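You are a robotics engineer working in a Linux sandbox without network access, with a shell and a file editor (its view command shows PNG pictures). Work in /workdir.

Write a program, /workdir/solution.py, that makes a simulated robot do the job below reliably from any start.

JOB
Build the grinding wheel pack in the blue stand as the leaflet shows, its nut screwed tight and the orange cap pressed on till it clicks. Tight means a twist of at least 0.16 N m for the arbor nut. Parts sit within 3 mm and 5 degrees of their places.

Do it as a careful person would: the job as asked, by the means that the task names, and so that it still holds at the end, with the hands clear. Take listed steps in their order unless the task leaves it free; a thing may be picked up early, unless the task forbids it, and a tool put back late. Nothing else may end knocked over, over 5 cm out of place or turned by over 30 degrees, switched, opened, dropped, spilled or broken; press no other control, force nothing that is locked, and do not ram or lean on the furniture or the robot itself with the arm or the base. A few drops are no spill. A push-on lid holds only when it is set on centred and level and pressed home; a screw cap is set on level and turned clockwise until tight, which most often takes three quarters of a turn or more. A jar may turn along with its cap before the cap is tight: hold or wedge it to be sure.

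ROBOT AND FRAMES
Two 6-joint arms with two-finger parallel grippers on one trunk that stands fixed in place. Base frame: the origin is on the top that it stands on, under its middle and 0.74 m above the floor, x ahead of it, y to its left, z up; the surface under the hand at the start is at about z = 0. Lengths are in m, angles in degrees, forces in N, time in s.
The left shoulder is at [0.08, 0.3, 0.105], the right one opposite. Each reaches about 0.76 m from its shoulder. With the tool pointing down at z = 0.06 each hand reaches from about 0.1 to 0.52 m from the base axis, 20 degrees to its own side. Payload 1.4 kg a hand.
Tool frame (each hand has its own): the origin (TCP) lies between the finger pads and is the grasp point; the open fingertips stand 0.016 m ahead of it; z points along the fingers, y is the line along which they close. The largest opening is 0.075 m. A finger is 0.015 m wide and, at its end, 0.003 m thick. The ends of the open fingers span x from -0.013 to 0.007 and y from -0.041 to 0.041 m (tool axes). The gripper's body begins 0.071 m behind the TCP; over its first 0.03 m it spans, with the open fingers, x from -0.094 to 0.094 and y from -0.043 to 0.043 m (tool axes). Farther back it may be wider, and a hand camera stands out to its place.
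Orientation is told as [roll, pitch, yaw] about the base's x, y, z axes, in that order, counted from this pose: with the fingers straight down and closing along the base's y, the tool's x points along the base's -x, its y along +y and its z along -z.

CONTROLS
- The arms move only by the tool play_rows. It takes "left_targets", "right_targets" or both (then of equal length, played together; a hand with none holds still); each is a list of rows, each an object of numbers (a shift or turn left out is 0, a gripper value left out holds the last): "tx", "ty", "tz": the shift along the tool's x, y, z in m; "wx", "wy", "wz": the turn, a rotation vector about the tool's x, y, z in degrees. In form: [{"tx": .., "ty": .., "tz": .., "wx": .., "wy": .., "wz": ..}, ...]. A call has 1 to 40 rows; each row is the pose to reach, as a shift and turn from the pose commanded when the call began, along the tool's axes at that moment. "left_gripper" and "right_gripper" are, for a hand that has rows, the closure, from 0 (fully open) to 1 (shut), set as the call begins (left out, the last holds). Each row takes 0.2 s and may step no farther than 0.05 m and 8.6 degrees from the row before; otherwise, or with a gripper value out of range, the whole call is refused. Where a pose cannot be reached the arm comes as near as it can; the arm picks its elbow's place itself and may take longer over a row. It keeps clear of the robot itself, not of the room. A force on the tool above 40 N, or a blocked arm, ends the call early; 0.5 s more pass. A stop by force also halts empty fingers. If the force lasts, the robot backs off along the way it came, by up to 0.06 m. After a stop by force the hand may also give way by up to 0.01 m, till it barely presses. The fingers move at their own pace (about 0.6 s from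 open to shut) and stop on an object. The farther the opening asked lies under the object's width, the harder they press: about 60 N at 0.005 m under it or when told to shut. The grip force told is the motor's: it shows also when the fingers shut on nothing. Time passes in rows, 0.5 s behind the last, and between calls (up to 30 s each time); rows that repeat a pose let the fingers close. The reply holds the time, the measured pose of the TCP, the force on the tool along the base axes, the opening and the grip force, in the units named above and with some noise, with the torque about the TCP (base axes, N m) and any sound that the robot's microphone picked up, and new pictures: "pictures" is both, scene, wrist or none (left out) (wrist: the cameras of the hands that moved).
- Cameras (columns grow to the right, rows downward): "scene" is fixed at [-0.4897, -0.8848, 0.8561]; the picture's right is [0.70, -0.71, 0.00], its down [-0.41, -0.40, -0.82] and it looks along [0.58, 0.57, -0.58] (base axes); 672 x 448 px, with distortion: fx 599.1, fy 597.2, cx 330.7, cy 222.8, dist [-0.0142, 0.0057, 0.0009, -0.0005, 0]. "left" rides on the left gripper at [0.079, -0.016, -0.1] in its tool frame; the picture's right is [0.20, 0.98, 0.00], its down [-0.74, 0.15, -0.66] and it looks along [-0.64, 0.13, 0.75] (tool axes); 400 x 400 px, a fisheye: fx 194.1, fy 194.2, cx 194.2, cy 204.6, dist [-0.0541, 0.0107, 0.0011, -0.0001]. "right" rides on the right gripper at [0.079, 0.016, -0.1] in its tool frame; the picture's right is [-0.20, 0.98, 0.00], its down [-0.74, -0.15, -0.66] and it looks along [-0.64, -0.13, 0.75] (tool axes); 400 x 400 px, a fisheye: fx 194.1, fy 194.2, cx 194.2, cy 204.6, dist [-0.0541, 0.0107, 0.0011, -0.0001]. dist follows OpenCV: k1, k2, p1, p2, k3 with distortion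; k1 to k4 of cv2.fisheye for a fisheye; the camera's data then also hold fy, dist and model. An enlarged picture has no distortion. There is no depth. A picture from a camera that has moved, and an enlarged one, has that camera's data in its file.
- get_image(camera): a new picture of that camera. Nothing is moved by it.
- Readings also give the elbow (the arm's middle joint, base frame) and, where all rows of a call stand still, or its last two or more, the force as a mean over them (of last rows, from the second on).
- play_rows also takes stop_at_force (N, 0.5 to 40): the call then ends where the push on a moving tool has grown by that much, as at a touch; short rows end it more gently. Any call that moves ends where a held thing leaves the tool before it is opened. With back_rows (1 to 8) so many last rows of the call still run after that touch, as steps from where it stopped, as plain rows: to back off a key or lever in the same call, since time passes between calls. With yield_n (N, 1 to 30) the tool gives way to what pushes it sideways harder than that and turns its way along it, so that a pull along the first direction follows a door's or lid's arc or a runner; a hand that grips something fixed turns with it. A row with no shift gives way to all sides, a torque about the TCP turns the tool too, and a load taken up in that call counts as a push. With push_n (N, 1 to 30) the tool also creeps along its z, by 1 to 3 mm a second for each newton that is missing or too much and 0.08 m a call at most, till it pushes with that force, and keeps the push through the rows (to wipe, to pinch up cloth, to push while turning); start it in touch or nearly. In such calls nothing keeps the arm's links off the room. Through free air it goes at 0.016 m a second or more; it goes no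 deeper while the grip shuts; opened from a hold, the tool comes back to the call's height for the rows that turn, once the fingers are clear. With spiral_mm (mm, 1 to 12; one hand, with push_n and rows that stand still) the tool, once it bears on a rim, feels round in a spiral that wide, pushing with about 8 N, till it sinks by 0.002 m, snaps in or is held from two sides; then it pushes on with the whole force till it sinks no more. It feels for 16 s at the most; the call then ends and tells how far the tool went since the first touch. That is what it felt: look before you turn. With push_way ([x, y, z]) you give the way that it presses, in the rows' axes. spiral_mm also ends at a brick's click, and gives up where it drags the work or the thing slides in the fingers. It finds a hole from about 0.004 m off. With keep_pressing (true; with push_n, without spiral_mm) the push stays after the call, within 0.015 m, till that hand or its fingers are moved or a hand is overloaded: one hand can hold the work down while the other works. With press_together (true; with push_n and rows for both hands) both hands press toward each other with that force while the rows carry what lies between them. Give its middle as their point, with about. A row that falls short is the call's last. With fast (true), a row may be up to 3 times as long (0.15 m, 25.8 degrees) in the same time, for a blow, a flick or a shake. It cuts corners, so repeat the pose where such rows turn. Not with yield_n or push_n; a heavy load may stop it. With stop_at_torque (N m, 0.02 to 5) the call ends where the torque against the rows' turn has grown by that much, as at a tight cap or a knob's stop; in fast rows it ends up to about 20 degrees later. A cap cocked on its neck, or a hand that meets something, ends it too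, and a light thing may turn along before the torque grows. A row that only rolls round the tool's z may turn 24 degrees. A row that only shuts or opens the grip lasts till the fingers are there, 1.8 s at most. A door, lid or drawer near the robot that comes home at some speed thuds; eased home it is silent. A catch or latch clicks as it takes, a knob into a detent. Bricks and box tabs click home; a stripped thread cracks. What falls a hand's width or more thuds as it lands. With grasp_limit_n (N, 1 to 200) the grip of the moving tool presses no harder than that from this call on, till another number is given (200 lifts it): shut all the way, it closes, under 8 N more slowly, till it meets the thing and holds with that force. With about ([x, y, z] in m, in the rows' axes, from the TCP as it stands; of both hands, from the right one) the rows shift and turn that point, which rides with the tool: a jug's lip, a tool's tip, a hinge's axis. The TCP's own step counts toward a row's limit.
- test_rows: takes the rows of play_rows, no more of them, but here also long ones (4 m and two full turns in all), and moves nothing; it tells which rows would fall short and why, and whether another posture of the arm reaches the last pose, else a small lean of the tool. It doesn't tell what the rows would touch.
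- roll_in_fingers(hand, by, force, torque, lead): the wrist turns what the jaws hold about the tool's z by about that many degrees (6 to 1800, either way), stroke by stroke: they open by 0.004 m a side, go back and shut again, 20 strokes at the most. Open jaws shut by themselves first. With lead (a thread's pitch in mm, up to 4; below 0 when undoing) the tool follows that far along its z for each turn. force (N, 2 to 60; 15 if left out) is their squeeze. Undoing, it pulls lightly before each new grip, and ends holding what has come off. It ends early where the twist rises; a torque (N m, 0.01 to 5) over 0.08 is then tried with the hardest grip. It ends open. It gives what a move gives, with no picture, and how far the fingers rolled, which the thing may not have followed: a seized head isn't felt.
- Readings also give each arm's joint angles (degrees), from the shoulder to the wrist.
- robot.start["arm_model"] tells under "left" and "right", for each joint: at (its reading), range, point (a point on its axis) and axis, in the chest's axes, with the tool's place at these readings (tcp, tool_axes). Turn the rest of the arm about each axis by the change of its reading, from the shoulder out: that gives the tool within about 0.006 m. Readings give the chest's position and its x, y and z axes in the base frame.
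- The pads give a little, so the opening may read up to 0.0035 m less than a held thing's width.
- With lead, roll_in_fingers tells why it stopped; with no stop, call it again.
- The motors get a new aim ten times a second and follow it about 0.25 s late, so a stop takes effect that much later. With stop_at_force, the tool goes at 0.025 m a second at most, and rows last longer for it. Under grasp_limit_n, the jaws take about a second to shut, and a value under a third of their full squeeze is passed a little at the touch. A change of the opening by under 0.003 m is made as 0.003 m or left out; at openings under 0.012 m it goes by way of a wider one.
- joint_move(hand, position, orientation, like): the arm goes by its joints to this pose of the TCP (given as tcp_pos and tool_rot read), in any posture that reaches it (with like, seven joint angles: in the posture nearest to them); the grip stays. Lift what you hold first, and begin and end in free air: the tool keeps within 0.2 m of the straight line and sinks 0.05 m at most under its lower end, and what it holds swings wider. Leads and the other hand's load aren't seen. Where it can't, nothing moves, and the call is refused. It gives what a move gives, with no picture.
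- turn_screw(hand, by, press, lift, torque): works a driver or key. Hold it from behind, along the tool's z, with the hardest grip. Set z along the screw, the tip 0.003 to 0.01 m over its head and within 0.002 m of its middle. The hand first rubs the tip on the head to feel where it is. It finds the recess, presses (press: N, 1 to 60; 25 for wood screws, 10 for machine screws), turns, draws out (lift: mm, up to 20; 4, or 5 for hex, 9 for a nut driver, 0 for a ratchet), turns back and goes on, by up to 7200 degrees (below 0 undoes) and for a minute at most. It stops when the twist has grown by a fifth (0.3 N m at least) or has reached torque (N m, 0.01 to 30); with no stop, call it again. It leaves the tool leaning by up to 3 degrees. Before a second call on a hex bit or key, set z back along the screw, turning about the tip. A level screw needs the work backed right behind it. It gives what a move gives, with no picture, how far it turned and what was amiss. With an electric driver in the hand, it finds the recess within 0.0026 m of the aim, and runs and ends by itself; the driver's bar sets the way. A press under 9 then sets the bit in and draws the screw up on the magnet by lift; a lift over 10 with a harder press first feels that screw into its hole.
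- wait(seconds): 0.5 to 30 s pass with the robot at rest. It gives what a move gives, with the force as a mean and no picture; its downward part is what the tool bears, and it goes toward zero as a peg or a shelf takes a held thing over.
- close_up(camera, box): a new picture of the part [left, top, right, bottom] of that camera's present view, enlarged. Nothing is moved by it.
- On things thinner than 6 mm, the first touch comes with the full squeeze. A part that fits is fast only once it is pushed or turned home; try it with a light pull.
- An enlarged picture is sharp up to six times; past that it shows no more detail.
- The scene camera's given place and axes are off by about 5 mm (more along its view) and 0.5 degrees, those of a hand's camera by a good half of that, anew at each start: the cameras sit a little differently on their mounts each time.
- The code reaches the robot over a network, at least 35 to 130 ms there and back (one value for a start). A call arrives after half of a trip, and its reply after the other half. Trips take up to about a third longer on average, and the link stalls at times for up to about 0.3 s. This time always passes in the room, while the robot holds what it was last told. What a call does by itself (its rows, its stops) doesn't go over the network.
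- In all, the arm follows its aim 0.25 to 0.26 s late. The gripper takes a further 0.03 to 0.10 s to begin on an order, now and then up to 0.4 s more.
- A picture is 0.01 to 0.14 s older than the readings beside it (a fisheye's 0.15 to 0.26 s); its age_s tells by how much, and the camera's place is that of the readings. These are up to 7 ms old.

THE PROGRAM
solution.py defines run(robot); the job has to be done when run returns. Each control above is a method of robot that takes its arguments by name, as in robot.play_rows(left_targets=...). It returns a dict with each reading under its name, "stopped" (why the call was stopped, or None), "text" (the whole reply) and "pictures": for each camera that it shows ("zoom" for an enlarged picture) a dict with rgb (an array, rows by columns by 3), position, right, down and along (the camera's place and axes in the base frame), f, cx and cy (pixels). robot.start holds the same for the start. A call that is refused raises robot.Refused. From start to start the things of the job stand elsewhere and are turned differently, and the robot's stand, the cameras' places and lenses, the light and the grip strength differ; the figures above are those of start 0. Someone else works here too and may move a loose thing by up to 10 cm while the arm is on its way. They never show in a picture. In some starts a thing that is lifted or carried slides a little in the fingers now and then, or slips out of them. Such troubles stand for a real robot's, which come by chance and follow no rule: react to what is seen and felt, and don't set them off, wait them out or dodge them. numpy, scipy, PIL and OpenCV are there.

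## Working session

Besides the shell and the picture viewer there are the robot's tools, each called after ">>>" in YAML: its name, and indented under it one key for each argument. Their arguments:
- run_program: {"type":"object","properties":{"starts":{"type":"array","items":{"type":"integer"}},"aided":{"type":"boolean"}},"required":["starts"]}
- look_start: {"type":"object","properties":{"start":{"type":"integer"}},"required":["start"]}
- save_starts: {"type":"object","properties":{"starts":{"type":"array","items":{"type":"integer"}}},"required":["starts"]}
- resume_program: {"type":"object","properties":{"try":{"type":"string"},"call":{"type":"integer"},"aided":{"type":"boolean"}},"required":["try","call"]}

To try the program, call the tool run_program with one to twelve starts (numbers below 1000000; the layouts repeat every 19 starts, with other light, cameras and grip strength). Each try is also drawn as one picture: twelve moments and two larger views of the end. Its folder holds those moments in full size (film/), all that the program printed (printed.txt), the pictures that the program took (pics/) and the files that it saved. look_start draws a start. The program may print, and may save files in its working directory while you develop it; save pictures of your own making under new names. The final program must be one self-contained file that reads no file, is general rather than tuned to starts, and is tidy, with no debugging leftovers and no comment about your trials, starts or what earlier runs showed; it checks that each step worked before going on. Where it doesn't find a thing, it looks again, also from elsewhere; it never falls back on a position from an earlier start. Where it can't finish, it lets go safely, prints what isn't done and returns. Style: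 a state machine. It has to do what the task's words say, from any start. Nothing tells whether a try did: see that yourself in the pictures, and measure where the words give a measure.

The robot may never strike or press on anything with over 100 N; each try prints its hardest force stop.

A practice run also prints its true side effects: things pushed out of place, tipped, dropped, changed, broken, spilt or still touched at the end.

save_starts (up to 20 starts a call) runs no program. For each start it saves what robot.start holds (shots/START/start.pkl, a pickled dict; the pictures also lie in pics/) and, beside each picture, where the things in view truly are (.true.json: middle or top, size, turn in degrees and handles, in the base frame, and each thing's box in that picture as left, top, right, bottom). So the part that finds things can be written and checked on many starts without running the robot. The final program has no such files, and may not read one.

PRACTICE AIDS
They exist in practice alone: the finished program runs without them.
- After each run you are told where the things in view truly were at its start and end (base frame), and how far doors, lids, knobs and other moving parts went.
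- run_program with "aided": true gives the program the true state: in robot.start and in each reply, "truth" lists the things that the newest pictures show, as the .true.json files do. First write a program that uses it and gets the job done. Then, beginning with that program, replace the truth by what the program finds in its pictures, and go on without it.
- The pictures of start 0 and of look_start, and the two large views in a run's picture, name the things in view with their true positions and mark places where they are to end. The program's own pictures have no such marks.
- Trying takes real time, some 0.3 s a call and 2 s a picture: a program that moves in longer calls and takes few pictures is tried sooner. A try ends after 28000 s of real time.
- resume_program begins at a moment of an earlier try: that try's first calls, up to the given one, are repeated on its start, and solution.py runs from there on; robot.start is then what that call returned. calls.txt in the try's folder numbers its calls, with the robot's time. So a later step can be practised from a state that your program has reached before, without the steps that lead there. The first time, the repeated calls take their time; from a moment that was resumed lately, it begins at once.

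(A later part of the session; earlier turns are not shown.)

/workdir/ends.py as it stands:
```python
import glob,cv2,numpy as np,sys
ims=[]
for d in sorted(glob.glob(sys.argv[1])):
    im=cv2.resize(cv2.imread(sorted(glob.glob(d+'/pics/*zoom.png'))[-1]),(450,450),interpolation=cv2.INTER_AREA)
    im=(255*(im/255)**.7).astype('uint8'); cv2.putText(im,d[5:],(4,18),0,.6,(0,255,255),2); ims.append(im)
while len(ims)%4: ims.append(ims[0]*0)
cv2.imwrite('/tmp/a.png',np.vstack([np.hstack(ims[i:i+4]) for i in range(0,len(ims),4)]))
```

```bash
cd /workdir && cmp solution.py dev/solution_067.py && echo same && wc -l solution.py && python -c "import ast;ast.parse(open('solution.py').read());print('ok')" && grep -nE "open\(|imwrite|np\.save|pickle|truth" solution.py | head; python ends.py 'runs/071*'; ls -la /tmp/a.png
```

```text
same
1983 solution.py
ok
-rw-r--r-- 1 agent agent 2700304 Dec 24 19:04 /tmp/a.png
```

View /tmp/a.png

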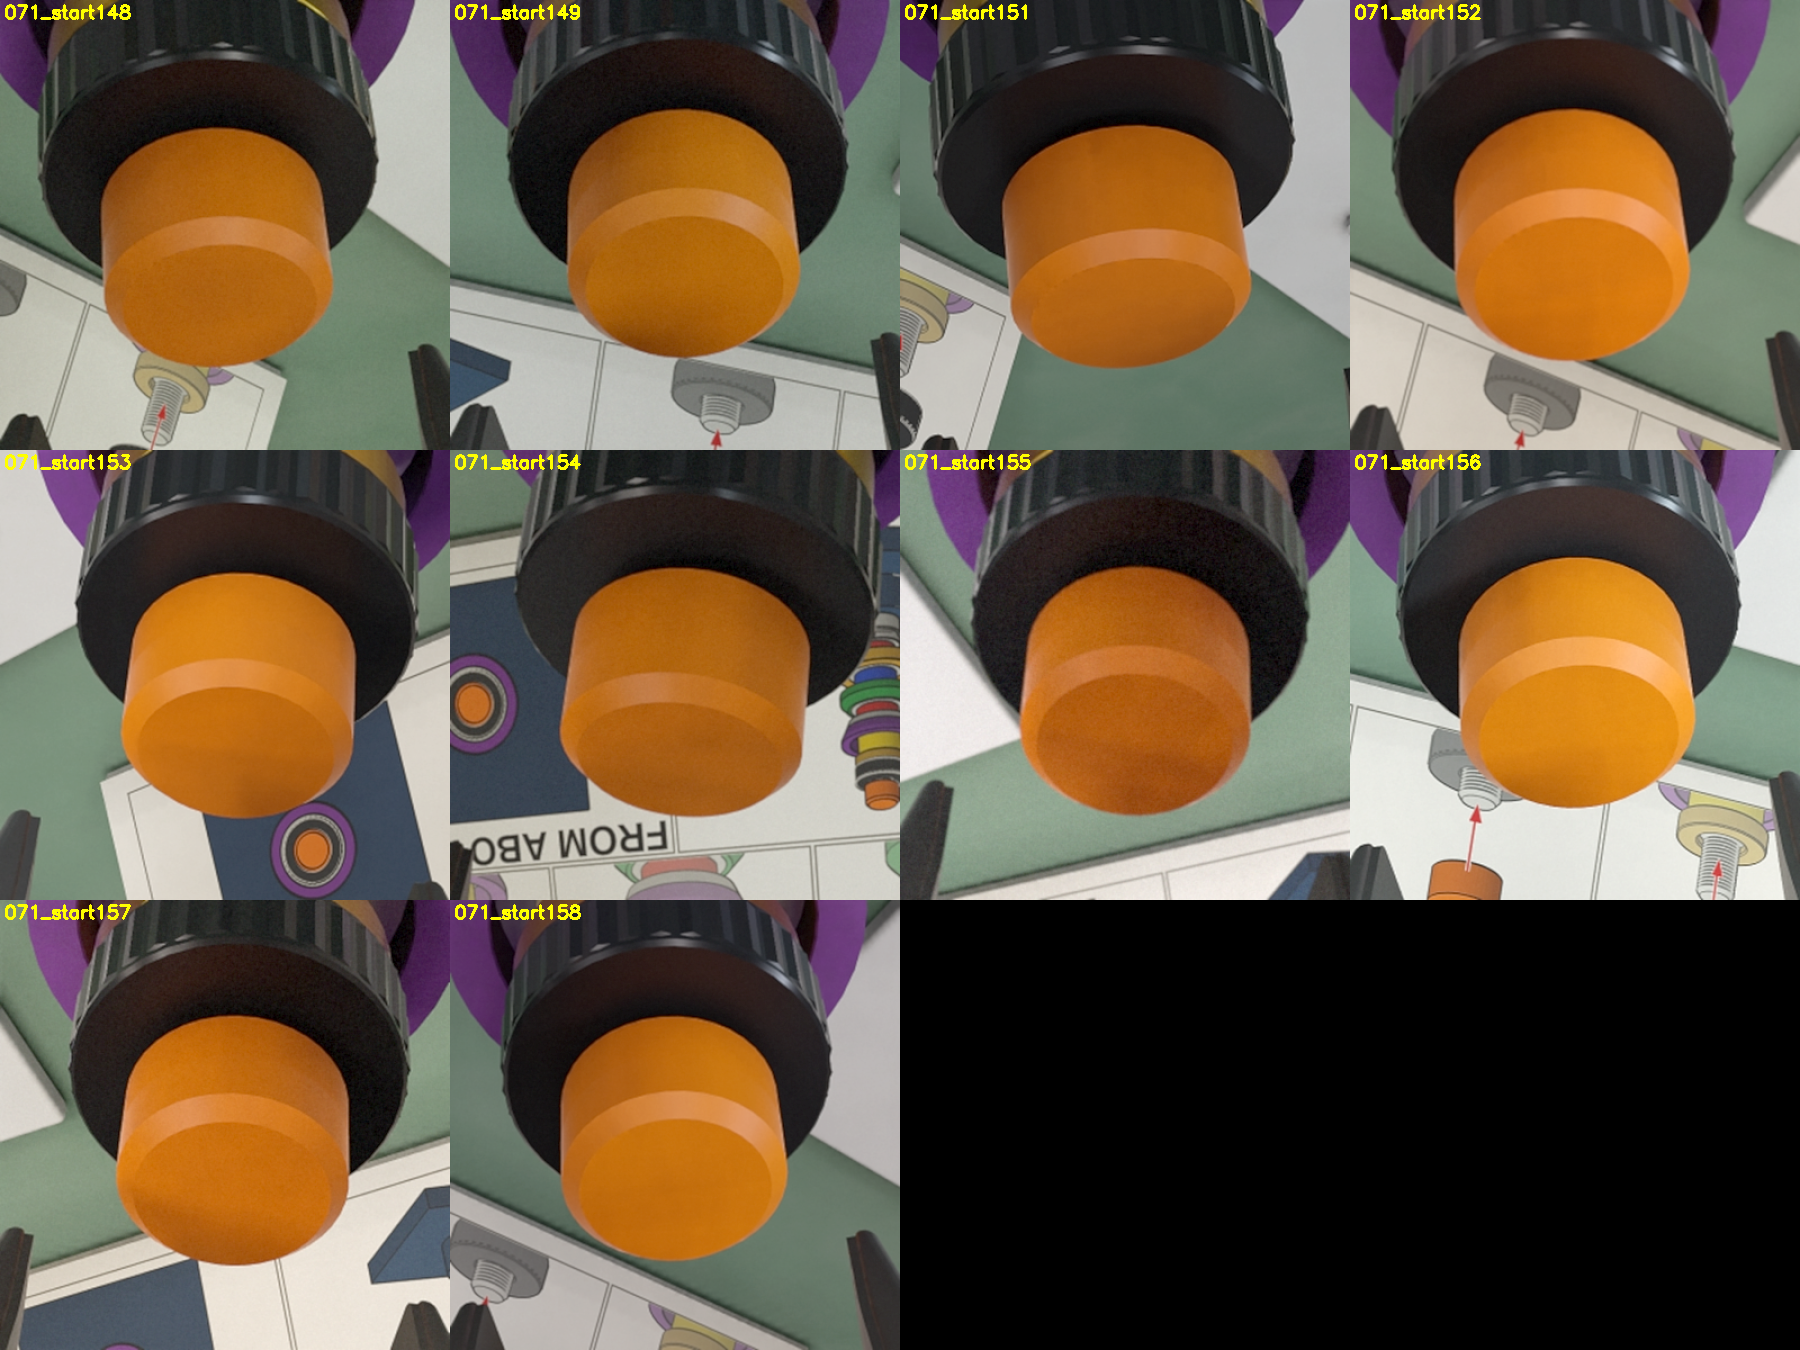

